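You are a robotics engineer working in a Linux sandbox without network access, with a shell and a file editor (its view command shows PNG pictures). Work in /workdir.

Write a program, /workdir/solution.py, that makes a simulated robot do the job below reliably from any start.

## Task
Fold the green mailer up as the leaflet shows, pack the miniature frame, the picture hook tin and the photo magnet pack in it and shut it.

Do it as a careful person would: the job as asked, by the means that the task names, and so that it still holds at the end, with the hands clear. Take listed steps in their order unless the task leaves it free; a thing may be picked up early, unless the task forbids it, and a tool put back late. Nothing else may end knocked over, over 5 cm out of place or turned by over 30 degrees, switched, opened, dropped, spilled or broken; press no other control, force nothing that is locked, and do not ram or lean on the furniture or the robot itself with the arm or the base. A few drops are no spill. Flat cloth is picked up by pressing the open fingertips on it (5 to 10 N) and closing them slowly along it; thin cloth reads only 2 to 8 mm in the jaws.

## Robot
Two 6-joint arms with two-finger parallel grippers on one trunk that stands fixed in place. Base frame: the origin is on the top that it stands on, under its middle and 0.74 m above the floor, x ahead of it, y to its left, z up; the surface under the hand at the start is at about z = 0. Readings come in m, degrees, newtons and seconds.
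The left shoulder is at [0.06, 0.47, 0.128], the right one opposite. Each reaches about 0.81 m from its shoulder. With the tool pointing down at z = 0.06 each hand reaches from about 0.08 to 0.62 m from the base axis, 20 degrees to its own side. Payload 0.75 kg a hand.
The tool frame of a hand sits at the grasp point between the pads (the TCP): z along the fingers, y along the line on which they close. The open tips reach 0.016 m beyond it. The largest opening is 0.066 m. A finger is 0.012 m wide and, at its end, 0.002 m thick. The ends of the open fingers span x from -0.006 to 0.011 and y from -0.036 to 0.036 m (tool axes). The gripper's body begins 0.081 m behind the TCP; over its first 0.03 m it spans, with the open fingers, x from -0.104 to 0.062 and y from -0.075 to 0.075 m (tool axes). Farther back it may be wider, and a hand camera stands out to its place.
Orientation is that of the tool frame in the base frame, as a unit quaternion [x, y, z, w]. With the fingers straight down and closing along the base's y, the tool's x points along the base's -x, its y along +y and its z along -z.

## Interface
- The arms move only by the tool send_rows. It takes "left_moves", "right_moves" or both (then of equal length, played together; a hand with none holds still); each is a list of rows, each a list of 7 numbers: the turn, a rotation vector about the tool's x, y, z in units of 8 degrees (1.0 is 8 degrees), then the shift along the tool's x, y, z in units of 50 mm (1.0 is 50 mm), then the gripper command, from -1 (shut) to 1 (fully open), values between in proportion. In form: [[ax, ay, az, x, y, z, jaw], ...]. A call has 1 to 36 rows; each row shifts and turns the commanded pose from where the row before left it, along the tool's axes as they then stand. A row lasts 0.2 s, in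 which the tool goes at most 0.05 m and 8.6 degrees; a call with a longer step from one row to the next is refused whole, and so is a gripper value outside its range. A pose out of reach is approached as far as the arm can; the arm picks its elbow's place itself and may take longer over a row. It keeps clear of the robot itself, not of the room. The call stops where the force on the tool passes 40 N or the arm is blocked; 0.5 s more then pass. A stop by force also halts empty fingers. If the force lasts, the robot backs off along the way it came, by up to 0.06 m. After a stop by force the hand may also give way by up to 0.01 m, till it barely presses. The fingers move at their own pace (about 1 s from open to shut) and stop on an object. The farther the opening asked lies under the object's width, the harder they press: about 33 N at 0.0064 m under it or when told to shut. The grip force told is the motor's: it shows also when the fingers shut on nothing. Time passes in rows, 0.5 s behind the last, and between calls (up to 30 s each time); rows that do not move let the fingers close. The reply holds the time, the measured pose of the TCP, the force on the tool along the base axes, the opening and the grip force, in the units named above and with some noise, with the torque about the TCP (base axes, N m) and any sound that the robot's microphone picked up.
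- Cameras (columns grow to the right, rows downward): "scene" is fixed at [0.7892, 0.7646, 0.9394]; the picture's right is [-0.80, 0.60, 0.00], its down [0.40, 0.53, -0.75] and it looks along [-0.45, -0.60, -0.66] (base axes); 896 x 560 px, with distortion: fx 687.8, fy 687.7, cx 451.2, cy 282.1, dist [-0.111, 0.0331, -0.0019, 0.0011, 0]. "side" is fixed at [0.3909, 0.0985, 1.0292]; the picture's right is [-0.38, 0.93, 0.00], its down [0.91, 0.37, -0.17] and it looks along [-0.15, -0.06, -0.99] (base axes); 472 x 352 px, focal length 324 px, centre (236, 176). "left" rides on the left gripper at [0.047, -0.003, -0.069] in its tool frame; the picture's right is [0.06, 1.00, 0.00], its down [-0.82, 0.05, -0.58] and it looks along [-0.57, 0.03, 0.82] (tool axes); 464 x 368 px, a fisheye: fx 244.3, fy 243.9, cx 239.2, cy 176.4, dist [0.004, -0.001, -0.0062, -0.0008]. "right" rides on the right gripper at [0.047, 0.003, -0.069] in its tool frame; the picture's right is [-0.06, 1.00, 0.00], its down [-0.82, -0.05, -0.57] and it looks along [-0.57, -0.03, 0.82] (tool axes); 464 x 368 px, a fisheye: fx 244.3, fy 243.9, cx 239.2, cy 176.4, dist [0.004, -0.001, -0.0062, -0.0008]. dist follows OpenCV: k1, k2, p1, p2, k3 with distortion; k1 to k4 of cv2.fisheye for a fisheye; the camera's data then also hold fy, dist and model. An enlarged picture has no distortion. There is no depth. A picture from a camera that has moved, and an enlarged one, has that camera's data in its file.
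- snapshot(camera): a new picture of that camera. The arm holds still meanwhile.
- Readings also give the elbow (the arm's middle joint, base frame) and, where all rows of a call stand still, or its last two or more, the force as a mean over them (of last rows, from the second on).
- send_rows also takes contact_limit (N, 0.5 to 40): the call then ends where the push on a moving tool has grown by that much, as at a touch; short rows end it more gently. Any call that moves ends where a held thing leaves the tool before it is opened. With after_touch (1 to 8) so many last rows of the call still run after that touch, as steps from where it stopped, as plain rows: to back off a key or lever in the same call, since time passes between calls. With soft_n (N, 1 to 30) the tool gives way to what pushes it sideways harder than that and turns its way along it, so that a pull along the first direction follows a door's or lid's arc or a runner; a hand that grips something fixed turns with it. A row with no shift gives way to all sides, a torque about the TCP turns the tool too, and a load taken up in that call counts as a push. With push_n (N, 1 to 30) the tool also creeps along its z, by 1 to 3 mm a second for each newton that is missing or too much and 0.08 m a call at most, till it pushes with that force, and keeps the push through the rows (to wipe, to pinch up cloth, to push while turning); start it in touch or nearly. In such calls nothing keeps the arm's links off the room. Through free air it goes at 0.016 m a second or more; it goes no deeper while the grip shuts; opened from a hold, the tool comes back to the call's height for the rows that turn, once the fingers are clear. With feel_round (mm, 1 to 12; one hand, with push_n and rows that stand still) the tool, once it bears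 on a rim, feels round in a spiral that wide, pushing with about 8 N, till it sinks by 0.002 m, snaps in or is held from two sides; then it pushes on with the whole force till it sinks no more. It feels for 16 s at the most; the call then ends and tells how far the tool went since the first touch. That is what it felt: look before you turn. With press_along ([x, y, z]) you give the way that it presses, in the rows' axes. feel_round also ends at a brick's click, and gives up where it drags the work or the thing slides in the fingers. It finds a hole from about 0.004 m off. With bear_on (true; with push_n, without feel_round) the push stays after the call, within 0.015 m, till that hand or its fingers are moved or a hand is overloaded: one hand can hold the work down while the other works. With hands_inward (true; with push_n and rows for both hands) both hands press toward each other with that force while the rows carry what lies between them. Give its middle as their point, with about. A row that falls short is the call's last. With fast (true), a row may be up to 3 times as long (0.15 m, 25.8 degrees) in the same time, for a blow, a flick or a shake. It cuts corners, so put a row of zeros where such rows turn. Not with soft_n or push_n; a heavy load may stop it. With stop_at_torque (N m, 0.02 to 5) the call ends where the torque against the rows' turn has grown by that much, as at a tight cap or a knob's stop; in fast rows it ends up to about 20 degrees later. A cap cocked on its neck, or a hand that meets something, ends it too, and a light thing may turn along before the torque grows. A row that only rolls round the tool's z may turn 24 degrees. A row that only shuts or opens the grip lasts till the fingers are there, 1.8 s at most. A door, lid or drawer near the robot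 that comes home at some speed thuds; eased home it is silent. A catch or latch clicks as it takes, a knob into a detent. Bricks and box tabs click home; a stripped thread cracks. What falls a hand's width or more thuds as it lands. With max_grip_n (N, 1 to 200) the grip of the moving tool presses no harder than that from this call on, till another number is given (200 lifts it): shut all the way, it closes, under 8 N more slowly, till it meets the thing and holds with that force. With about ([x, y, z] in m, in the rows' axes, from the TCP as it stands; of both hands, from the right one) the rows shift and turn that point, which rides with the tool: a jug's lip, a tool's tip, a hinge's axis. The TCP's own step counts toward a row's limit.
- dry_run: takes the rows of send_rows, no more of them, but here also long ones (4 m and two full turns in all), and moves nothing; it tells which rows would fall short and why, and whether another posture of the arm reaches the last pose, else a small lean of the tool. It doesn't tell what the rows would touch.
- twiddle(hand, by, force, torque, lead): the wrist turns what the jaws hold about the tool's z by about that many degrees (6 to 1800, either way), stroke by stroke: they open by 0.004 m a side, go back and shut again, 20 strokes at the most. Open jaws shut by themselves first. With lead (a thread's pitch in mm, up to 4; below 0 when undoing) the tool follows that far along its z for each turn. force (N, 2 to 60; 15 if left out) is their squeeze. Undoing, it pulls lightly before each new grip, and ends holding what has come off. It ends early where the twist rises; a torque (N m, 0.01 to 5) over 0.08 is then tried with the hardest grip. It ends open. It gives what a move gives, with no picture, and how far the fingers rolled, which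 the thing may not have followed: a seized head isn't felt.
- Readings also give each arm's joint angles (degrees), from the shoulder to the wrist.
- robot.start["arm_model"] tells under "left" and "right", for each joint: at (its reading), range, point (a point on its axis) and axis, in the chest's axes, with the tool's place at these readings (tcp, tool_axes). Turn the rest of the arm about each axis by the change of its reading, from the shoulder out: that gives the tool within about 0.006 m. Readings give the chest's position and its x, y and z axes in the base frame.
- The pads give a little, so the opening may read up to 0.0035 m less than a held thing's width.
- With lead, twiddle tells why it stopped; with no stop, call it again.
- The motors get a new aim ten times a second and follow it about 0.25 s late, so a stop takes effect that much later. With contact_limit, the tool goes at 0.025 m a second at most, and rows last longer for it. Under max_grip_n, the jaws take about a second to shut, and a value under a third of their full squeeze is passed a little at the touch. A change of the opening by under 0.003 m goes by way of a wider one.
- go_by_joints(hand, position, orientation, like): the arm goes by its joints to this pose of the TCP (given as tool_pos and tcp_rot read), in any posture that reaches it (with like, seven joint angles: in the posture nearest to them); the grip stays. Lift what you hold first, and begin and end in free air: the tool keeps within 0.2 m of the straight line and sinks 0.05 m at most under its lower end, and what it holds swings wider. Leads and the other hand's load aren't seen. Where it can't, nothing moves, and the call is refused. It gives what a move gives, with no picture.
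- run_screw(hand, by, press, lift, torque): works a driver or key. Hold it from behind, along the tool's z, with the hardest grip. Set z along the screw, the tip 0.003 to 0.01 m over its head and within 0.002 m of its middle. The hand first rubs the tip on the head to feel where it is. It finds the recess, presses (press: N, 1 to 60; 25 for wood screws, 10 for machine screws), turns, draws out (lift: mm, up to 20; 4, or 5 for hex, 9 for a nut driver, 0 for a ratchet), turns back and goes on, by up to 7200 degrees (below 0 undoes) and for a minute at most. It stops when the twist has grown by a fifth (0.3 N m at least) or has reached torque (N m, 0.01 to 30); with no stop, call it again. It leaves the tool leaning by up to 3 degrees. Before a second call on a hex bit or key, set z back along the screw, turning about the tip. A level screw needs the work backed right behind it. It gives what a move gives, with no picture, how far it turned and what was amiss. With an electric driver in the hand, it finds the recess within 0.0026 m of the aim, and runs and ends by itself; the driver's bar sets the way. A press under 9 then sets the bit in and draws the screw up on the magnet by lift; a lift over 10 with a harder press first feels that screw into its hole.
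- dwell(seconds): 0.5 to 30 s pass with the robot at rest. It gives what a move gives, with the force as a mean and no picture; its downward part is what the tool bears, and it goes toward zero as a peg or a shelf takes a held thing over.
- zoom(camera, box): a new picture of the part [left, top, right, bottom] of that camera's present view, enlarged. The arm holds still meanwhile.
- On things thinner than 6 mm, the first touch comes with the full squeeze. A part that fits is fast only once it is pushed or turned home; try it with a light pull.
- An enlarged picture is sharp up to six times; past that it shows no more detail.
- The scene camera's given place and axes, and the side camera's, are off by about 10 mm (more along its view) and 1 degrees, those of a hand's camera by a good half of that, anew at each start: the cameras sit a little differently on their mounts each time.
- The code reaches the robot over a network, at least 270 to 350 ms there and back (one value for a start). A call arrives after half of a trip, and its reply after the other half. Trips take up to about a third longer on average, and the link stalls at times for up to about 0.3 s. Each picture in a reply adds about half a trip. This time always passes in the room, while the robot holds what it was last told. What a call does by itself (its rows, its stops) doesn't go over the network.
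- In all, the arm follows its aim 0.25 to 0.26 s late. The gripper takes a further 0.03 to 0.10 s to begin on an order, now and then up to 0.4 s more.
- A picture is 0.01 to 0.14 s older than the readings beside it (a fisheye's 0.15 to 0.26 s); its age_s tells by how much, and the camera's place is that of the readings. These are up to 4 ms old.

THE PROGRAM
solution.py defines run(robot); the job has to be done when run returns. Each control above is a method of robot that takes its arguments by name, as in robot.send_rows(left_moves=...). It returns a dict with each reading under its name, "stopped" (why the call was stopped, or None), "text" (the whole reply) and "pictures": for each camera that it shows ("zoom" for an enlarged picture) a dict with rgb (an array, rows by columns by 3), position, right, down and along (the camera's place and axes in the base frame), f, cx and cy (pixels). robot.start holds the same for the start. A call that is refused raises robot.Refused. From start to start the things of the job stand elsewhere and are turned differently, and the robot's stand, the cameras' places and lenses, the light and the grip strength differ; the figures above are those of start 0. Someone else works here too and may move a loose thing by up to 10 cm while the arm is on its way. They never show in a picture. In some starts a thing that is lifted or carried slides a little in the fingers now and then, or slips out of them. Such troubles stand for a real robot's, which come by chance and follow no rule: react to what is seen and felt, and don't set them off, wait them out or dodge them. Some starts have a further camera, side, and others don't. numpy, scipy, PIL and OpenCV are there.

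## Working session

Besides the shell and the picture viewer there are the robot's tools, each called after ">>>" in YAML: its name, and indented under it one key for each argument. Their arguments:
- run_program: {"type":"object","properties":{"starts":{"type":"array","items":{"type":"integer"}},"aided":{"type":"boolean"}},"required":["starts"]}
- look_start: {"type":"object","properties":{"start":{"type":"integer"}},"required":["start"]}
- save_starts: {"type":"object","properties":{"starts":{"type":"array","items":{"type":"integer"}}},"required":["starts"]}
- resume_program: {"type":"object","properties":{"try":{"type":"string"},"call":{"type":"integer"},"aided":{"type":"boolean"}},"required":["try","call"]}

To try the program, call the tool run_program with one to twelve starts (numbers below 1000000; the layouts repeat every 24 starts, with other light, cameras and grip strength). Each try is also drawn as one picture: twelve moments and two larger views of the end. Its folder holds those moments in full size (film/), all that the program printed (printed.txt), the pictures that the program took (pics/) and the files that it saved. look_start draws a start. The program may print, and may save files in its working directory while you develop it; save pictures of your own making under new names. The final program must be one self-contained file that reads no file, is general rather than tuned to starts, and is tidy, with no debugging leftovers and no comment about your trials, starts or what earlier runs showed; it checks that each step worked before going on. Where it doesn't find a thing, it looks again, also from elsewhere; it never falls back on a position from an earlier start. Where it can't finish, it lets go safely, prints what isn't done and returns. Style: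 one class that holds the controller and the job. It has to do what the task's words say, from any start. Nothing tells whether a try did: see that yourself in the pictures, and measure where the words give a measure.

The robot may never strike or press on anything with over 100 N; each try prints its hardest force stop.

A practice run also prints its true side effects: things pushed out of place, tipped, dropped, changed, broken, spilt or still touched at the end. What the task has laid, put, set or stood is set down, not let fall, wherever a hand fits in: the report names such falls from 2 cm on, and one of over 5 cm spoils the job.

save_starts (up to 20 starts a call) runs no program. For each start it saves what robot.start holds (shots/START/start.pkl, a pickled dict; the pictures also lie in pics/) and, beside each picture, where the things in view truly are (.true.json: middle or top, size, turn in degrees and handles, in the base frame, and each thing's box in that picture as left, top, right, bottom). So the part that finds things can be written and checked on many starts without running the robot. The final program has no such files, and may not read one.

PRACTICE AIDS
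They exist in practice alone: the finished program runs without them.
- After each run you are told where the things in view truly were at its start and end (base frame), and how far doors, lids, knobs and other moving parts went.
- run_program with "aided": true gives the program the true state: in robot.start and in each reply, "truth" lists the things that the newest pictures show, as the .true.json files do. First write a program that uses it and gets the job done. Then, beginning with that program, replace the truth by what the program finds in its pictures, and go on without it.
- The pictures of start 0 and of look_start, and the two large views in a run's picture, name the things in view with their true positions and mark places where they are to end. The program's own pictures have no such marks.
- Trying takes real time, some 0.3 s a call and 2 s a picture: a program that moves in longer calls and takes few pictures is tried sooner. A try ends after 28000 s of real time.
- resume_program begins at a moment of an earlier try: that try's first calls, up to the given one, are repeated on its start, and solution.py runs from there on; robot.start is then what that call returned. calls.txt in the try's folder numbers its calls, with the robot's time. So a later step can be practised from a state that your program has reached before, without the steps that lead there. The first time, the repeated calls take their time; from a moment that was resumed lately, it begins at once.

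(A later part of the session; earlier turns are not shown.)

>>> run_program:
  starts: [2,4,10,14,16,20]
  aided: true

```text
start 2: the program ran to its end; ended at 849 s after 487 calls; force stops 0; side effects: none; picture: runs/071_start2/film.png
truly, at the start (base frame, m): green mailer middle [0.241, -0.077, 0.002], turned 94.0 degrees; miniature frame middle [0.311, 0.467, 0.013], turned -179.0 degrees; green mailer inside top [0.237, -0.077, 0.003], turned 94.0 degrees; picture hook tin middle [0.312, 0.382, 0.013], turned -179.0 degrees; photo magnet pack middle [0.313, 0.297, 0.013], turned -179.0 degrees; green mailer left inner wall middle [0.257, -0.282, 0.002], turned to 0.0 degrees (shut 90.0, open 0.0); gift tray middle [0.312, 0.382, 0.006], turned -179.0 degrees; green mailer left wall top middle [0.254, -0.244, 0.002], turned to 0.0 degrees (shut 90.0, open 0.0); green mailer left front ear middle [0.34, -0.185, 0.002], turned to -0.0 degrees (shut 90.0, open 0.0); green mailer left outer wall middle [0.251, -0.206, 0.002], turned to -0.0 degrees (shut 90.0, open 0.0); green mailer left back ear middle [0.159, -0.199, 0.002], turned to 0.0 degrees (shut 90.0, open 0.0)
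truly, at the end (base frame, m): green mailer middle [0.272, 0.01, 0.002], turned 90.0 degrees; miniature frame middle [0.262, 0.007, 0.011], turned 178.0 degrees; green mailer inside top [0.268, 0.01, 0.003], turned 90.0 degrees; picture hook tin middle [0.265, 0.012, 0.027], turned -160.0 degrees; photo magnet pack middle [0.265, 0.01, 0.043], turned 178.0 degrees; gift tray middle [0.312, 0.382, 0.006], turned -179.0 degrees; green mailer right wall top middle [0.273, 0.1, 0.073], turned to 83.9 degrees (shut 90.0, open 0.0); green mailer left wall top middle [0.271, -0.081, 0.073], turned to 82.6 degrees (shut 90.0, open 0.0); green mailer right outer wall middle [0.273, 0.103, 0.037], turned to 89.6 degrees (shut 90.0, open 0.0); green mailer right back ear middle [0.242, 0.1, 0.035], turned to 89.5 degrees (shut 90.0, open 0.0); green mailer right inner wall middle [0.273, 0.096, 0.038], turned to 95.5 degrees (shut 90.0, open 0.0); green mailer right front ear middle [0.305, 0.099, 0.037], turned to 89.5 degrees (shut 90.0, open 0.0); green mailer right lid wing middle [0.271, 0.092, 0.044], turned to 89.7 degrees (shut 90.0, open 0.0); green mailer left outer wall middle [0.271, -0.084, 0.037], turned to 89.7 degrees (shut 90.0, open 0.0); green mailer left front ear middle [0.304, -0.081, 0.037], turned to 89.5 degrees (shut 90.0, open 0.0); green mailer left back ear middle [0.241, -0.08, 0.035], turned to 89.5 degrees (shut 90.0, open 0.0)
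truly, parts that move: green mailer left inner wall turns from 90 (shut) to 0 (open) degrees: 0 at the start, 0 to 109.9 on the way, 96.7 at the end; green mailer left wall top turns from 90 (shut) to 0 (open) degrees: 0 at the start, -0.3 to 98.1 on the way, 82.6 at the end; green mailer left front ear turns from 90 (shut) to 0 (open) degrees: -0 at the start, -58 to 172 on the way, 89.5 at the end; green mailer left outer wall turns from 90 (shut) to 0 (open) degrees: -0 at the start, -0.4 to 90.4 on the way, 89.7 at the end; green mailer left back ear turns from 90 (shut) to 0 (open) degrees: 0 at the start, -68.4 to 172 on the way, 89.5 at the end; green mailer left lid wing turns from 90 (shut) to 0 (open) degrees: 0 at the start, -0.1 to 172 on the way, 91 at the end; green mailer right inner wall turns from 90 (shut) to 0 (open) degrees: 0 at the start, 0 to 108.7 on the way, 95.5 at the end; green mailer right wall top turns from 90 (shut) to 0 (open) degrees: 0 at the start, 0 to 97.8 on the way, 83.9 at the end

start 4: the program ran to its end; ended at 1023 s after 626 calls; force stops 0; side effects: none; picture: runs/071_start4/film.png
truly, at the start (base frame, m): green mailer middle [0.32, -0.036, 0.002], turned 77.0 degrees; miniature frame middle [0.004, 0.314, 0.013], turned -93.0 degrees; green mailer inside top [0.316, -0.035, 0.003], turned 77.0 degrees; picture hook tin middle [0.089, 0.31, 0.013], turned -93.0 degrees; photo magnet pack middle [0.174, 0.306, 0.013], turned -93.0 degrees; green mailer left inner wall middle [0.274, -0.237, 0.002], turned to 0.0 degrees (shut 90.0, open 0.0); green mailer left wall top middle [0.283, -0.199, 0.002], turned to 0.0 degrees (shut 90.0, open 0.0); green mailer left front ear middle [0.383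, -0.168, 0.002], turned to -0.0 degrees (shut 90.0, open 0.0); green mailer left outer wall middle [0.291, -0.161, 0.002], turned to -0.0 degrees (shut 90.0, open 0.0); gift tray middle [0.089, 0.31, 0.006], turned -93.0 degrees; green mailer right inner wall middle [0.366, 0.165, 0.002], turned to 0.0 degrees (shut 90.0, open 0.0); green mailer left back ear middle [0.206, -0.128, 0.002], turned to 0.0 degrees (shut 90.0, open 0.0); green mailer right wall top middle [0.357, 0.128, 0.002], turned to 0.0 degrees (shut 90.0, open 0.0)
truly, at the end (base frame, m): green mailer middle [0.293, -0.001, 0.002], turned 89.0 degrees; miniature frame middle [0.284, -0.003, 0.011], turned -1.0 degrees; green mailer inside top [0.289, -0.001, 0.003], turned 89.0 degrees; picture hook tin middle [0.283, -0.003, 0.027], turned -14.0 degrees; photo magnet pack middle [0.282, 0.0, 0.043], turned -5.0 degrees; gift tray middle [0.089, 0.31, 0.006], turned -93.0 degrees; green mailer right wall top middle [0.295, 0.09, 0.073], turned to 83.4 degrees (shut 90.0, open 0.0); green mailer left wall top middle [0.291, -0.091, 0.073], turned to 82.4 degrees (shut 90.0, open 0.0); green mailer right outer wall middle [0.295, 0.093, 0.037], turned to 89.6 degrees (shut 90.0, open 0.0); green mailer left outer wall middle [0.291, -0.094, 0.037], turned to 89.7 degrees (shut 90.0, open 0.0); green mailer right back ear middle [0.264, 0.09, 0.035], turned to 89.5 degrees (shut 90.0, open 0.0); green mailer right inner wall middle [0.295, 0.086, 0.038], turned to 95.9 degrees (shut 90.0, open 0.0); green mailer right lid wing middle [0.294, 0.081, 0.047], turned to 90.1 degrees (shut 90.0, open 0.0); green mailer right front ear middle [0.328, 0.089, 0.037], turned to 89.5 degrees (shut 90.0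, open 0.0); green mailer left back ear middle [0.26, -0.09, 0.035], turned to 89.5 degrees (shut 90.0, open 0.0); green mailer left front ear middle [0.324, -0.091, 0.037], turned to 89.5 degrees (shut 90.0, open 0.0)
truly, parts that move: green mailer left inner wall turns from 90 (shut) to 0 (open) degrees: 0 at the start, 0 to 109.8 on the way, 97 at the end; green mailer left wall top turns from 90 (shut) to 0 (open) degrees: 0 at the start, -0.2 to 98.3 on the way, 82.4 at the end; green mailer left front ear turns from 90 (shut) to 0 (open) degrees: -0 at the start, -48.3 to 172 on the way, 89.5 at the end; green mailer left outer wall turns from 90 (shut) to 0 (open) degrees: -0 at the start, -0.7 to 90.4 on the way, 89.7 at the end; green mailer right inner wall turns from 90 (shut) to 0 (open) degrees: 0 at the start, 0 to 109.7 on the way, 95.9 at the end; green mailer left back ear turns from 90 (shut) to 0 (open) degrees: 0 at the start, -64.7 to 172 on the way, 89.5 at the end; green mailer right wall top turns from 90 (shut) to 0 (open) degrees: 0 at the start, 0 to 98 on the way, 83.4 at the end; green mailer right back ear turns from 90 (shut) to 0 (open) degrees: 0 at the start, -60 to 172 on the way, 89.5 at the end

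start 10: the program ran to its end; ended at 847 s after 508 calls; force stops 1, the hardest at 40 N; side effects: none; picture: runs/071_start10/film.png
truly, at the start (base frame, m): green mailer middle [0.249, -0.027, 0.002], turned 60.0 degrees; miniature frame middle [0.193, 0.323, 0.013], turned 110.0 degrees; green mailer inside top [0.246, -0.025, 0.003], turned 60.0 degrees; picture hook tin middle [0.113, 0.295, 0.013], turned 110.0 degrees; photo magnet pack middle [0.033, 0.266, 0.013], turned 110.0 degrees; green mailer right outer wall middle [0.313, 0.085, 0.002], turned to -0.0 degrees (shut 90.0, open 0.0); green mailer front wall middle [0.329, -0.072, 0.002], turned to 0.0 degrees (shut 90.0, open 0.0); green mailer right front ear middle [0.385, 0.028, 0.002], turned to -0.0 degrees (shut 90.0, open 0.0); green mailer back wall middle [0.169, 0.018, 0.002], turned to -0.0 degrees (shut 90.0, open 0.0); green mailer right wall top middle [0.332, 0.119, 0.002], turned to 0.0 degrees (shut 90.0, open 0.0); green mailer right back ear middle [0.227, 0.118, 0.002], turned to 0.0 degrees (shut 90.0, open 0.0); green mailer right inner wall middle [0.351, 0.152, 0.002], turned to 0.0 degrees (shut 90.0, open 0.0); green mailer left outer wall middle [0.186, -0.139, 0.002], turned to -0.0 degrees (shut 90.0, open 0.0); green mailer left front ear middle [0.271, -0.172, 0.002], turned to -0.0 degrees (shut 90.0, open 0.0); green mailer left back ear middle [0.114, -0.083, 0.002], turned to 0.0 degrees (shut 90.0, open 0.0); green mailer lid middle [0.091, 0.063, 0.002], turned to -0.0 degrees (shut 90.0, open 0.0)
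truly, at the end (base frame, m): green mailer middle [0.276, 0.007, 0.002], turned 91.0 degrees; miniature frame middle [0.271, 0.008, 0.011], turned -180.0 degrees; picture hook tin middle [0.267, 0.007, 0.027], turned -176.0 degrees; photo magnet pack middle [0.267, 0.006, 0.043], turned -178.0 degrees; gift tray middle [0.116, 0.296, 0.006], turned 110.0 degrees; green mailer right wall top middle [0.275, 0.098, 0.073], turned to 81.6 degrees (shut 90.0, open 0.0); green mailer left wall top middle [0.277, -0.083, 0.073], turned to 83.6 degrees (shut 90.0, open 0.0); green mailer right outer wall middle [0.275, 0.101, 0.037], turned to 89.7 degrees (shut 90.0, open 0.0); green mailer right front ear middle [0.309, 0.098, 0.038], turned to 89.5 degrees (shut 90.0, open 0.0); green mailer right back ear middle [0.244, 0.097, 0.035], turned to 89.5 degrees (shut 90.0, open 0.0); green mailer right inner wall middle [0.275, 0.094, 0.039], turned to 97.7 degrees (shut 90.0, open 0.0); green mailer right lid wing middle [0.273, 0.09, 0.044], turned to 89.3 degrees (shut 90.0, open 0.0); green mailer left outer wall middle [0.277, -0.086, 0.037], turned to 89.6 degrees (shut 90.0, open 0.0); green mailer left back ear middle [0.246, -0.083, 0.035], turned to 89.5 degrees (shut 90.0, open 0.0); green mailer left inner wall middle [0.277, -0.079, 0.038], turned to 95.8 degrees (shut 90.0, open 0.0); green mailer left front ear middle [0.311, -0.082, 0.038], turned to 89.5 degrees (shut 90.0, open 0.0)
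truly, parts that move: green mailer right outer wall turns from 90 (shut) to 0 (open) degrees: -0 at the start, -0 to 90.4 on the way, 89.7 at the end; green mailer front wall turns from 90 (shut) to 0 (open) degrees: 0 at the start, 0 to 161.2 on the way, 85.1 at the end; green mailer right front ear turns from 90 (shut) to 0 (open) degrees: -0 at the start, -71.7 to 172 on the way, 89.5 at the end; green mailer back wall turns from 90 (shut) to 0 (open) degrees: -0 at the start, -0 to 157.6 on the way, 91.1 at the end; green mailer right wall top turns from 90 (shut) to 0 (open) degrees: 0 at the start, 0 to 98.4 on the way, 81.6 at the end; green mailer right back ear turns from 90 (shut) to 0 (open) degrees: 0 at the start, -58.6 to 172 on the way, 89.5 at the end; green mailer right inner wall turns from 90 (shut) to 0 (open) degrees: 0 at the start, 0 to 110.4 on the way, 97.7 at the end; green mailer left outer wall turns from 90 (shut) to 0 (open) degrees: -0 at the start, -1.9 to 90.4 on the way, 89.6 at the end

start 14: the program ran to its end; ended at 635 s after 367 calls; force stops 17, the hardest at 52 N; side effects: none; picture: runs/071_start14/film.png
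truly, at the start (base frame, m): green mailer middle [0.216, -0.095, 0.002], turned 67.0 degrees; miniature frame middle [0.035, 0.229, 0.013], turned -89.0 degrees; green mailer inside top [0.213, -0.094, 0.003], turned 67.0 degrees; picture hook tin middle [0.12, 0.23, 0.013], turned -89.0 degrees; photo magnet pack middle [0.205, 0.232, 0.013], turned -89.0 degrees; green mailer right front ear middle [0.345, -0.025, 0.002], turned to -0.0 degrees (shut 90.0, open 0.0); green mailer right outer wall middle [0.267, 0.023, 0.002], turned to -0.0 degrees (shut 90.0, open 0.0); green mailer right wall top middle [0.282, 0.059, 0.002], turned to 0.0 degrees (shut 90.0, open 0.0); green mailer front wall middle [0.301, -0.131, 0.002], turned to 0.0 degrees (shut 90.0, open 0.0); green mailer right inner wall middle [0.297, 0.094, 0.002], turned to 0.0 degrees (shut 90.0, open 0.0); green mailer right back ear middle [0.178, 0.046, 0.002], turned to 0.0 degrees (shut 90.0, open 0.0); green mailer back wall middle [0.132, -0.059, 0.002], turned to -0.0 degrees (shut 90.0, open 0.0); green mailer left front ear middle [0.255, -0.237, 0.002], turned to -0.0 degrees (shut 90.0, open 0.0); green mailer left outer wall middle [0.166, -0.214, 0.002], turned to -0.0 degrees (shut 90.0, open 0.0); green mailer right lid wing middle [0.091, 0.076, 0.002], turned to 0.0 degrees (shut 90.0, open 0.0); gift tray middle [0.12, 0.23, 0.006], turned -89.0 degrees
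truly, at the end (base frame, m): green mailer middle [0.274, -0.107, 0.002], turned 90.0 degrees; miniature frame middle [0.035, 0.229, 0.013], turned -89.0 degrees; green mailer inside top [0.27, -0.107, 0.003], turned 90.0 degrees; picture hook tin middle [0.12, 0.23, 0.013], turned -89.0 degrees; photo magnet pack middle [0.205, 0.232, 0.013], turned -89.0 degrees; green mailer left lid wing middle [0.21, -0.215, 0.127], turned to -1.0 degrees (shut 90.0, open 0.0); green mailer left inner wall middle [0.273, -0.313, 0.002], turned to 0.1 degrees (shut 90.0, open 0.0); green mailer left wall top middle [0.273, -0.275, 0.002], turned to 0.2 degrees (shut 90.0, open 0.0); green mailer left back ear middle [0.201, -0.217, 0.035], turned to -35.8 degrees (shut 90.0, open 0.0); green mailer left outer wall middle [0.273, -0.236, 0.002], turned to 0.0 degrees (shut 90.0, open 0.0); green mailer left front ear middle [0.345, -0.218, 0.035], turned to -32.3 degrees (shut 90.0, open 0.0); green mailer tuck flap middle [0.206, -0.106, 0.214], turned to 0.0 degrees (shut 90.0, open 0.0); gift tray middle [0.12, 0.23, 0.006], turned -89.0 degrees; green mailer lid middle [0.211, -0.106, 0.127], turned to -1.1 degrees (shut 90.0, open 0.0); green mailer back wall middle [0.216, -0.106, 0.037], turned to 87.6 degrees (shut 90.0, open 0.0); green mailer front wall middle [0.332, -0.107, 0.037], turned to 88.2 degrees (shut 90.0, open 0.0)
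truly, parts that move: green mailer right front ear turns from 90 (shut) to 0 (open) degrees: -0 at the start, -66.6 to 172 on the way, 85.5 at the end; green mailer right outer wall turns from 90 (shut) to 0 (open) degrees: -0 at the start, -0 to 90.4 on the way, 44.4 at the end; green mailer right wall top turns from 90 (shut) to 0 (open) degrees: 0 at the start, 0 to 98.3 on the way, 53.5 at the end; green mailer front wall turns from 90 (shut) to 0 (open) degrees: 0 at the start, 0 to 160.1 on the way, 88.2 at the end; green mailer right inner wall turns from 90 (shut) to 0 (open) degrees: 0 at the start, -1.6 to 74.8 on the way, 44.9 at the end; green mailer right back ear turns from 90 (shut) to 0 (open) degrees: 0 at the start, -59.5 to 172 on the way, 91.6 at the end; green mailer back wall turns from 90 (shut) to 0 (open) degrees: -0 at the start, -0 to 158 on the way, 87.6 at the end; green mailer left front ear turns from 90 (shut) to 0 (open) degrees: -0 at the start, -66.6 to -0 on the way, -32.3 at the end

start 16: the program ran to its end; ended at 990 s after 575 calls; force stops 0; side effects: none; picture: runs/071_start16/film.png
truly, at the start (base frame, m): green mailer middle [0.246, -0.076, 0.002], turned 67.0 degrees; miniature frame middle [0.013, 0.308, 0.013], turned -92.0 degrees; green mailer inside top [0.243, -0.074, 0.003], turned 67.0 degrees; picture hook tin middle [0.098, 0.305, 0.013], turned -92.0 degrees; photo magnet pack middle [0.183, 0.301, 0.013], turned -92.0 degrees; green mailer left front ear middle [0.285, -0.217, 0.002], turned to -0.0 degrees (shut 90.0, open 0.0); green mailer left inner wall middle [0.166, -0.266, 0.002], turned to 0.0 degrees (shut 90.0, open 0.0); green mailer right inner wall middle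 [0.327, 0.114, 0.002], turned to 0.0 degrees (shut 90.0, open 0.0); gift tray middle [0.098, 0.305, 0.006], turned -92.0 degrees; green mailer left wall top middle [0.181, -0.231, 0.002], turned to 0.0 degrees (shut 90.0, open 0.0); green mailer right wall top middle [0.312, 0.079, 0.002], turned to 0.0 degrees (shut 90.0, open 0.0); green mailer left outer wall middle [0.196, -0.195, 0.002], turned to -0.0 degrees (shut 90.0, open 0.0); green mailer right back ear middle [0.208, 0.065, 0.002], turned to 0.0 degrees (shut 90.0, open 0.0); green mailer right outer wall middle [0.297, 0.043, 0.002], turned to -0.0 degrees (shut 90.0, open 0.0); green mailer right lid wing middle [0.121, 0.095, 0.002], turned to 0.0 degrees (shut 90.0, open 0.0); green mailer front wall middle [0.331, -0.112, 0.002], turned to 0.0 degrees (shut 90.0, open 0.0)
truly, at the end (base frame, m): green mailer middle [0.288, -0.002, 0.002], turned 85.0 degrees; miniature frame middle [0.28, -0.003, 0.011], turned -5.0 degrees; green mailer inside top [0.284, -0.002, 0.003], turned 85.0 degrees; picture hook tin middle [0.281, -0.001, 0.027], turned -22.0 degrees; photo magnet pack middle [0.281, 0.0, 0.043], turned 174.0 degrees; gift tray middle [0.098, 0.305, 0.006], turned -92.0 degrees; green mailer left wall top middle [0.281, -0.092, 0.073], turned to 83.0 degrees (shut 90.0, open 0.0); green mailer right wall top middle [0.295, 0.087, 0.073], turned to 83.6 degrees (shut 90.0, open 0.0); green mailer left outer wall middle [0.281, -0.096, 0.037], turned to 89.7 degrees (shut 90.0, open 0.0); green mailer left front ear middle [0.313, -0.095, 0.036], turned to 89.5 degrees (shut 90.0, open 0.0); green mailer left lid wing middle [0.281, -0.084, 0.047], turned to 90.5 degrees (shut 90.0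, open 0.0); green mailer left inner wall middle [0.281, -0.089, 0.038], turned to 96.4 degrees (shut 90.0, open 0.0); green mailer right outer wall middle [0.295, 0.091, 0.037], turned to 89.6 degrees (shut 90.0, open 0.0); green mailer left back ear middle [0.25, -0.09, 0.035], turned to 89.5 degrees (shut 90.0, open 0.0); green mailer right back ear middle [0.265, 0.09, 0.035], turned to 89.5 degrees (shut 90.0, open 0.0); green mailer right lid wing middle [0.294, 0.079, 0.047], turned to 90.3 degrees (shut 90.0, open 0.0)
truly, parts that move: green mailer left front ear turns from 90 (shut) to 0 (open) degrees: -0 at the start, -55.5 to 172 on the way, 89.5 at the end; green mailer left inner wall turns from 90 (shut) to 0 (open) degrees: 0 at the start, 0 to 109.4 on the way, 96.4 at the end; green mailer right inner wall turns from 90 (shut) to 0 (open) degrees: 0 at the start, -0.8 to 108.5 on the way, 95.8 at the end; green mailer left wall top turns from 90 (shut) to 0 (open) degrees: 0 at the start, -0.4 to 98.2 on the way, 83 at the end; green mailer right wall top turns from 90 (shut) to 0 (open) degrees: 0 at the start, 0 to 98.6 on the way, 83.6 at the end; green mailer left outer wall turns from 90 (shut) to 0 (open) degrees: -0 at the start, -1.9 to 90.4 on the way, 89.7 at the end; green mailer right back ear turns from 90 (shut) to 0 (open) degrees: 0 at the start, -60.6 to 172 on the way, 89.5 at the end; green mailer right outer wall turns from 90 (shut) to 0 (open) degrees: -0 at the start, -0 to 90.4 on the way, 89.6 at the end

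start 20: the program ran to its end; ended at 1018 s after 596 calls; force stops 1, the hardest at 40 N; side effects: none; picture: runs/071_start20/film.png
truly, at the start (base frame, m): green mailer middle [0.203, -0.039, 0.002], turned 85.0 degrees; miniature frame middle [0.013, 0.248, 0.013], turned -76.0 degrees; green mailer inside top [0.199, -0.038, 0.003], turned 85.0 degrees; picture hook tin middle [0.096, 0.269, 0.013], turned -76.0 degrees; photo magnet pack middle [0.178, 0.29, 0.013], turned -76.0 degrees; gift tray middle [0.096, 0.269, 0.006], turned -76.0 degrees; green mailer right inner wall middle [0.223, 0.166, 0.002], turned to 0.0 degrees (shut 90.0, open 0.0); green mailer right wall top middle [0.219, 0.128, 0.002], turned to 0.0 degrees (shut 90.0, open 0.0); green mailer left inner wall middle [0.184, -0.244, 0.002], turned to 0.0 degrees (shut 90.0, open 0.0); green mailer left front ear middle [0.283, -0.162, 0.002], turned to -0.0 degrees (shut 90.0, open 0.0); green mailer left wall top middle [0.188, -0.206, 0.002], turned to 0.0 degrees (shut 90.0, open 0.0); green mailer right outer wall middle [0.216, 0.09, 0.002], turned to -0.0 degrees (shut 90.0, open 0.0); green mailer right front ear middle [0.304, 0.067, 0.002], turned to -0.0 degrees (shut 90.0, open 0.0); green mailer left outer wall middle [0.191, -0.167, 0.002], turned to -0.0 degrees (shut 90.0, open 0.0); green mailer right back ear middle [0.124, 0.084, 0.002], turned to 0.0 degrees (shut 90.0, open 0.0)
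truly, at the end (base frame, m): green mailer middle [0.275, 0.018, 0.002], turned 87.0 degrees; miniature frame middle [0.272, 0.02, 0.011], turned -3.0 degrees; green mailer inside top [0.271, 0.018, 0.003], turned 87.0 degrees; picture hook tin middle [0.27, 0.018, 0.027], turned 2.0 degrees; photo magnet pack middle [0.27, 0.02, 0.043], turned 177.0 degrees; gift tray middle [0.096, 0.269, 0.006], turned -76.0 degrees; green mailer right lid wing middle [0.243, 0.099, 0.129], turned to 96.4 degrees (shut 90.0, open 0.0); green mailer right wall top middle [0.28, 0.108, 0.073], turned to 83.3 degrees (shut 90.0, open 0.0); green mailer right outer wall middle [0.28, 0.112, 0.037], turned to 89.6 degrees (shut 90.0, open 0.0); green mailer right back ear middle [0.248, 0.11, 0.037], turned to 89.5 degrees (shut 90.0, open 0.0); green mailer right inner wall middle [0.28, 0.104, 0.038], turned to 96.1 degrees (shut 90.0, open 0.0); green mailer right front ear middle [0.311, 0.106, 0.036], turned to 89.5 degrees (shut 90.0, open 0.0); green mailer left lid wing middle [0.233, -0.062, 0.129], turned to 89.1 degrees (shut 90.0, open 0.0); green mailer left wall top middle [0.269, -0.072, 0.073], turned to 83.1 degrees (shut 90.0, open 0.0); green mailer left outer wall middle [0.269, -0.075, 0.037], turned to 89.6 degrees (shut 90.0, open 0.0); green mailer left front ear middle [0.3, -0.074, 0.036], turned to 89.5 degrees (shut 90.0, open 0.0)
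truly, parts that move: green mailer right inner wall turns from 90 (shut) to 0 (open) degrees: 0 at the start, 0 to 109.8 on the way, 96.1 at the end; green mailer right wall top turns from 90 (shut) to 0 (open) degrees: 0 at the start, 0 to 97.7 on the way, 83.3 at the end; green mailer left inner wall turns from 90 (shut) to 0 (open) degrees: 0 at the start, -0.2 to 109.3 on the way, 96.3 at the end; green mailer left front ear turns from 90 (shut) to 0 (open) degrees: -0 at the start, -64.8 to 172 on the way, 89.5 at the end; green mailer left wall top turns from 90 (shut) to 0 (open) degrees: 0 at the start, -0.8 to 97.5 on the way, 83.1 at the end; green mailer right outer wall turns from 90 (shut) to 0 (open) degrees: -0 at the start, -0 to 90.4 on the way, 89.6 at the end; green mailer right front ear turns from 90 (shut) to 0 (open) degrees: -0 at the start, -64.8 to 172 on the way, 89.5 at the end; green mailer left outer wall turns from 90 (shut) to 0 (open) degrees: -0 at the start, -4.7 to 90.4 on the way, 89.6 at the end
```

```bash
cd /workdir; for s in 2 4 10 14 16 20; do echo "--- $s"; grep -E 'TROUBLE|FAILED|DONE|STOP|REFUSED|thud' runs/071_start$s/log.txt | grep -v 'held thing' | cut -c1-230 | awk 'NR<=14'; done
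```

```text
--- 2
DONE {'i-': 97, 't-': 83, 'fe-': 90, 'o-': 90, 'be-': 90, 'w-': 91, 'i+': 96, 't+': 84, 'B': 91, 'F': 88, 'fe+': 90, 'o+': 90, 'be+': 90, 'w+': 90, 'lid': 91, 'tuck': 88} ['[-16,-4,11]', '[-13,1,27]', '[-13,-1,43]']
--- 4
TROUBLE RuntimeError('a wing did not stay folded') ['fold_wings:1511']
TROUBLE RuntimeError('the lid did not stay shut') ['shut:1566']
TROUBLE RuntimeError('the lid did not stay shut') ['shut:1566']
DONE {'i-': 97, 't-': 82, 'fe-': 90, 'o-': 90, 'i+': 96, 'be-': 90, 't+': 83, 'be+': 90, 'w+': 90, 'o+': 90, 'B': 91, 'fe+': 90, 'F': 87, 'lid': 88, 'tuck': 91, 'w-': 92} ['[-3,-3,11]', '[-4,-3,27]', '[-5,0,43]']
--- 10
  STOP roll_side:1299 stopped in row 3 (left hand): the force on the tool passed its limit at 40 N (the readings are from after the 
TROUBLE RuntimeError('the miniature frame is not in the fingers') ['<lambda>:1617', 'pack:1412', 'stow:1431', 'check_hold:1429']
DONE {'o+': 90, 'F': 85, 'fe+': 90, 'B': 91, 't+': 82, 'be+': 90, 'i+': 98, 'o-': 90, 'fe-': 90, 'be-': 90, 'lid': 91, 'i-': 96, 't-': 84, 'w+': 89, 'tuck': 88, 'w-': 92} ['[-6,-1,11]', '[-10,-2,27]', '[-10,-3,43]']
--- 14
  STOP roll_side:1299 stopped in row 4 (left hand): the force on the tool passed its limit at 40 N (the readings are from after the 
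TROUBLE RuntimeError('the tabs of a side did not click home') ['<lambda>:1614', 'roll_side:1308']
  STOP roll_side:1298 stopped in row 4 (left hand): the force on the tool passed its limit at 40 N (the readings are from after the 
  STOP roll_side:1299 stopped in row 8 (left hand): the force on the tool passed its limit at 40 N (the readings are from after the 
  STOP roll_side:1301 stopped in row 2 (left hand): the force on the tool passed its limit at 43 N (the readings are from after the 
  STOP roll_side:1302 stopped in row 4 (left hand): the force on the tool passed its limit at 40 N (the readings are from after the 
  STOP roll_side:1306 stopped in row 4 (left hand): the force on the tool passed its limit at 47 N (the readings are from after the 
  STOP roll_side:1306 stopped in row 4 (left hand): the force on the tool passed its limit at 42 N (the readings are from after the 
  STOP roll_side:1306 stopped in row 4 (left hand): the force on the tool passed its limit at 52 N (the readings are from after the 
  STOP roll_side:1306 stopped in row 4 (left hand): the force on the tool passed its limit at 42 N (the readings are from after the 
TROUBLE RuntimeError('the tabs of a side did not click home') ['<lambda>:1614', 'roll_side:1308']
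  STOP roll_side:1298 stopped in row 4 (left hand): the force on the tool passed its limit at 40 N (the readings are from after the 
  STOP roll_side:1299 stopped in row 8 (left hand): the force on the tool passed its limit at 40 N (the readings are from after the 
  STOP roll_side:1301 stopped in row 2 (left hand): the force on the tool passed its limit at 43 N (the readings are from after the 
--- 16
TROUBLE RuntimeError('a wing did not stay folded') ['fold_wings:1511']
TROUBLE RuntimeError('the lid did not stay shut') ['shut:1566']
DONE {'fe-': 90, 'i-': 96, 'i+': 96, 't-': 83, 't+': 84, 'o-': 90, 'be+': 90, 'o+': 90, 'w+': 90, 'F': 89, 'be-': 90, 'fe+': 90, 'B': 91, 'lid': 88, 'tuck': 92, 'w-': 90} ['[-6,2,11]', '[-5,4,27]', '[-5,5,43]']
--- 20
  STOP slide:962 stopped in row 4 (left hand): the force on the tool passed its limit at 40 N (the readings are from after the 
TROUBLE RuntimeError('the back ear- crease did not stay folded') ['<lambda>:1615', 'fold_ears:1255', 'fold_in:1576']
  REFUSED swing_wrist:855 a move was refused (it found no way there; nothing moved)
TROUBLE RuntimeError('a wing did not stay folded') ['fold_wings:1511']
TROUBLE RuntimeError('a wing did not stay folded') ['fold_wings:1511']
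TROUBLE RuntimeError('a wing did not stay folded') ['fold_wings:1511']
FAILED RuntimeError(RuntimeError('a wing did not stay folded')) ['attempt:1606']
```

```bash
cd /workdir && for s in 2 4 10 16 20; do echo "--- $s"; awk '/^== 13/,0' runs/071_start$s/log.txt | grep -E 'lead_tuck|^L|shut:.* R' | cut -c1-190; done
```

```text
--- 2
L463 free_box:1350 slr 289/41/117 err [ 5.4 -2.1 -0.6] slack [0.2, 0.4] w+:84(90) 
L468 shut:1544 slr 346/30/137 err [ 5.  -1.8 -0.7] slack [1.5, 0.3]  
L473 shut:1547 slr 262/54/358 err [ 5.2 -1.9 -0.9] slack [1.3, 0.3] lid:-0(-1) tuck:51(48?) 
 m474 lead_tuck_in:1530 R[-66,-36,253] e[3,0,-11] F[-2,-7,-4] w66 
 m475 lead_tuck_in:1531 R[-62,-23,227] e[1,-1,0] F[1,1,3] w66 
 m476 lead_tuck_in:1536 R[20,-15,126] e[2,0,6] F[-2,-5,3] w63 B=91 lid=41 tuck=97 box[273,9,0]
 m477 lead_tuck_in:1536 R[20,-15,111] e[6,0,7] F[-3,-5,3] w52 lid=51 tuck=113 box[270,9,0]
 m478 lead_tuck_in:1536 R[23,-14,92] e[6,1,9] F[-8,-8,2] w58 lid=61 box[270,11,-1]
 m479 shut:1557 R[40,-14,77] e[0,1,5] F[1,2,13] w66 F=88 lid=91 tuck=88 box[272,12,0]
 m480 shut:1559 R[40,-166,174] e[0,-1,3] F[7,6,0] w66 | L[-91,138,122] e[-2,-2,-6] F[1,-7,-2] w0 box[272,10,0]
 m483 shut:1562 R[21,-201,130] e[1,-1,0] F[6,6,0] w66 
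L486 shut:1563 slr 289/16/101 err [ 6.3  0.4 -0.9] slack [0.4, 0.8] lid:91(91) tuck:84(88) 
--- 4
L532 free_box:1350 slr 381/15/112 err [-6.3  1.6  0.2] slack [0.0, 0.4]  
L537 shut:1544 slr 439/17/132 err [-6.2  2.2  0.1] slack [1.4, 0.3]  
L542 shut:1547 slr 363/38/202 err [-5.7  1.9  0.1] slack [1.9, 0.4] lid:-1(-1) tuck:57(57?) 
 m543 lead_tuck_in:1530 R[-61,-36,250] e[1,-1,-10] F[-2,-8,-4] w66 
 m544 lead_tuck_in:1531 R[-54,-22,222] e[1,0,0] F[0,1,4] w66 
 m545 lead_tuck_in:1536 R[18,-12,130] e[0,3,10] F[-3,-2,4] w63 t-=82 B=91 lid=34 tuck=104 box[287,3,-1]
 m546 lead_tuck_in:1536 R[18,-14,111] e[3,3,10] F[-6,-5,1] w53 lid=44 tuck=123 box[289,3,0]
 m547 lead_tuck_in:1536 R[24,-14,92] e[4,4,12] F[-4,-5,4] w53 lid=60 box[289,3,-1]
 m548 shut:1557 R[45,-12,83] e[4,3,11] F[-3,-6,14] w66 lid=86 tuck=49 box[295,5,0]
 m549 shut:1559 R[43,-163,176] e[2,2,4] F[6,6,1] w66 | L[-85,142,126] e[4,1,-2] F[1,-8,-1] w0 lid=47 box[295,3,0]
 m552 shut:1562 R[17,-200,131] e[-3,0,1] F[5,6,1] w66 
L555 shut:1563 slr 423/21/116 err [-6.5  0.5 -0.1] slack [0.2, 1.8] lid:46(47) tuck:61(62) 
L566 attempt:1600 slr 340/12/96 err [-6.8  0.8 -0.4] slack [0.2, 0.4]  
L569 free_box:1350 slr 340/12/92 err [-6.8  0.7 -0.4] slack [0.1, 0.4]  
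L574 shut:1544 slr 382/25/101 err [-6.7  1.3 -0.5] slack [1.4, 0.4]  
L579 shut:1547 slr 355/39/112 err [-6.5  1.4 -0.4] slack [1.6, 0.4] lid:46(47) tuck:66(62?) 
 m580 lead_tuck_in:1530 R[43,-43,176] e[4,-7,-8] F[-6,-8,-3] w66 
 m581 lead_tuck_in:1531 R[41,-21,146] e[3,1,0] F[1,1,4] w66 
 m582 lead_tuck_in:1536 R[24,-15,114] e[2,0,3] F[7,8,1] w66 lid=51 tuck=97 box[294,3,0]
 m583 lead_tuck_in:1536 R[18,-16,109] e[5,-1,3] F[-4,-8,-1] w53 lid=54 tuck=114 box[292,2,-1]
 m584 lead_tuck_in:1536 R[23,-15,89] e[4,-1,2] F[-5,-7,0] w55 lid=66
 m585 shut:1557 R[37,-13,77] e[-3,2,6] F[-1,-2,18] w66 F=87 lid=91 tuck=88 box[293,3,-1]
 m586 shut:1559 R[40,-162,173] e[0,3,2] F[6,6,1] w66 | L[-90,140,125] e[-1,0,-3] F[1,-7,0] w0 i+=96 box[293,1,-1]
 m589 shut:1562 R[19,-201,130] e[-1,-1,0] F[6,5,2] w66 
L592 shut:1563 slr 474/14/101 err [-5.6  1.1 -0. ] slack [0.1, 1.1] lid:81(81) tuck:89(96) 
L603 attempt:1600 slr 392/14/100 err [-5.7  1.3 -0. ] slack [0.1, 0.6]  
L606 free_box:1350 slr 389/13/106 err [-5.7  1.4 -0. ] slack [0.1, 0.6]  
L611 shut:1544 slr 435/18/87 err [-5.5  1.5 -0.1] slack [1.1, 0.5] tuck:89(96) 
L616 shut:1547 slr 396/25/101 err [-5.4  1.7  0. ] slack [1.4, 0.6] lid:81(81) tuck:88(96?) 
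 m617 shut:1556 R[33,-21,147] e[1,-6,-7] F[-7,-9,-2] w66 
 m618 shut:1557 R[45,-15,77] e[5,0,5] F[1,1,17] w66 lid=91 tuck=88 box[293,2,-1]
 m619 shut:1559 R[43,-167,170] e[3,-2,-1] F[6,6,1] w66 | L[-89,139,123] e[-1,-1,-5] F[1,-7,-2] w0 box[293,-1,-1]
 m622 shut:1562 R[20,-200,131] e[0,0,1] F[7,6,2] w66 
L625 shut:1563 slr 475/10/105 err [-5.7  1.1 -0.2] slack [0.0, 0.8] lid:86(88) tuck:87(91) 
--- 10
L484 free_box:1350 slr 344/13/94 err [0.1 1.4 0.2] slack [0.9, 0.3]  
L489 shut:1544 slr 369/17/113 err [0.2 1.7 0.2] slack [1.3, 0.3]  
L494 shut:1547 slr 313/29/299 err [1.1 1.5 0.1] slack [0.6, 0.3] lid:-5(-1) tuck:52(47?) 
 m495 lead_tuck_in:1530 R[-74,-36,256] e[-1,-1,-8] F[-2,-8,-4] w66 
 m496 lead_tuck_in:1531 R[-65,-22,228] e[1,0,0] F[0,1,5] w66 
 m497 lead_tuck_in:1536 R[22,-13,126] e[4,2,6] F[-3,-4,1] w65 B=91 lid=44 tuck=92 box[278,8,1]
 m498 lead_tuck_in:1536 R[20,-17,111] e[8,0,7] F[-7,-9,1] w52 lid=53 tuck=109 box[275,7,1]
 m499 lead_tuck_in:1536 R[25,-15,91] e[9,0,8] F[-8,-10,2] w54 lid=65 tuck=111 box[275,8,1]
 m500 shut:1557 R[41,-13,77] e[1,2,6] F[-1,1,11] w66 F=85 lid=91 tuck=88 box[276,9,1]
 m501 shut:1559 R[43,-163,175] e[2,2,3] F[7,6,0] w66 | L[-89,140,124] e[0,0,-4] F[1,-6,-1] w0 w+=89 box[276,7,1]
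 m504 shut:1562 R[19,-202,131] e[-1,-2,1] F[6,6,1] w66 
L507 shut:1563 slr 508/14/90 err [ 0.7  1.8 -0.3] slack [1.1, 0.5] lid:90(91) tuck:82(88) 
--- 16
L518 free_box:1350 slr 398/18/117 err [-2.5 -2.9 -1. ] slack [0.6, 0.1]  
L523 shut:1544 slr 448/35/140 err [-2.2 -2.8 -1. ] slack [0.8, 0.0]  
L528 shut:1547 slr 354/33/154 err [-2.7 -2.7 -0.5] slack [0.8, 0.0] lid:2(-1) tuck:55(56?) 
 m529 lead_tuck_in:1530 R[-68,-35,252] e[-1,1,-10] F[-2,-9,-5] w66 
 m530 lead_tuck_in:1531 R[-62,-21,224] e[-1,1,-1] F[0,2,5] w66 
 m531 lead_tuck_in:1536 R[18,-15,127] e[1,0,7] F[0,3,6] w63 B=91 lid=39 tuck=99 box[284,-2,-5]
 m532 lead_tuck_in:1536 R[19,-15,112] e[4,0,9] F[-2,-4,3] w53 lid=47 tuck=117 box[286,-2,-5]
 m533 lead_tuck_in:1536 R[25,-15,91] e[5,0,9] F[-5,-8,3] w54 lid=63 box[286,-1,-5]
 m534 shut:1557 R[42,-17,77] e[1,-2,6] F[1,3,11] w66 F=89 lid=91 tuck=88 box[288,-2,-5]
 m535 shut:1559 R[40,-165,179] e[0,0,7] F[6,8,1] w66 | L[-93,140,125] e[-1,-2,-3] F[2,-6,-2] w0 
 m538 shut:1562 R[22,-203,130] e[2,-3,0] F[7,7,1] w66 
L541 shut:1563 slr 456/18/99 err [-2.8 -3.1  0. ] slack [0.6, 0.8] lid:78(79) tuck:84(99) 
L552 attempt:1600 slr 379/18/95 err [-2.9 -2.9 -0. ] slack [0.6, 0.2]  
L555 free_box:1350 slr 381/18/95 err [-2.9 -2.9 -0. ] slack [0.6, 0.2]  
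L560 shut:1544 slr 434/23/113 err [-2.8 -2.7 -0. ] slack [0.9, 0.2] tuck:83(99) 
L565 shut:1547 slr 379/20/93 err [-2.4 -2.7 -0.9] slack [0.9, 0.1] lid:79(79) tuck:83(99?) 
 m566 shut:1556 R[37,-21,145] e[5,-6,-9] F[-7,-9,-3] w66 
 m567 shut:1557 R[42,-15,77] e[2,0,6] F[-2,-2,13] w66 lid=91 tuck=88
 m568 shut:1559 R[44,-164,170] e[3,1,-2] F[6,7,1] w66 | L[-88,138,127] e[0,-2,-1] F[0,-6,-2] w0 box[288,-2,-5]
 m571 shut:1562 R[22,-199,130] e[2,1,0] F[7,6,1] w66 
L574 shut:1563 slr 456/14/101 err [-2.4 -3.6  0. ] slack [0.5, 0.7] lid:86(88) tuck:84(92) 
--- 20
```

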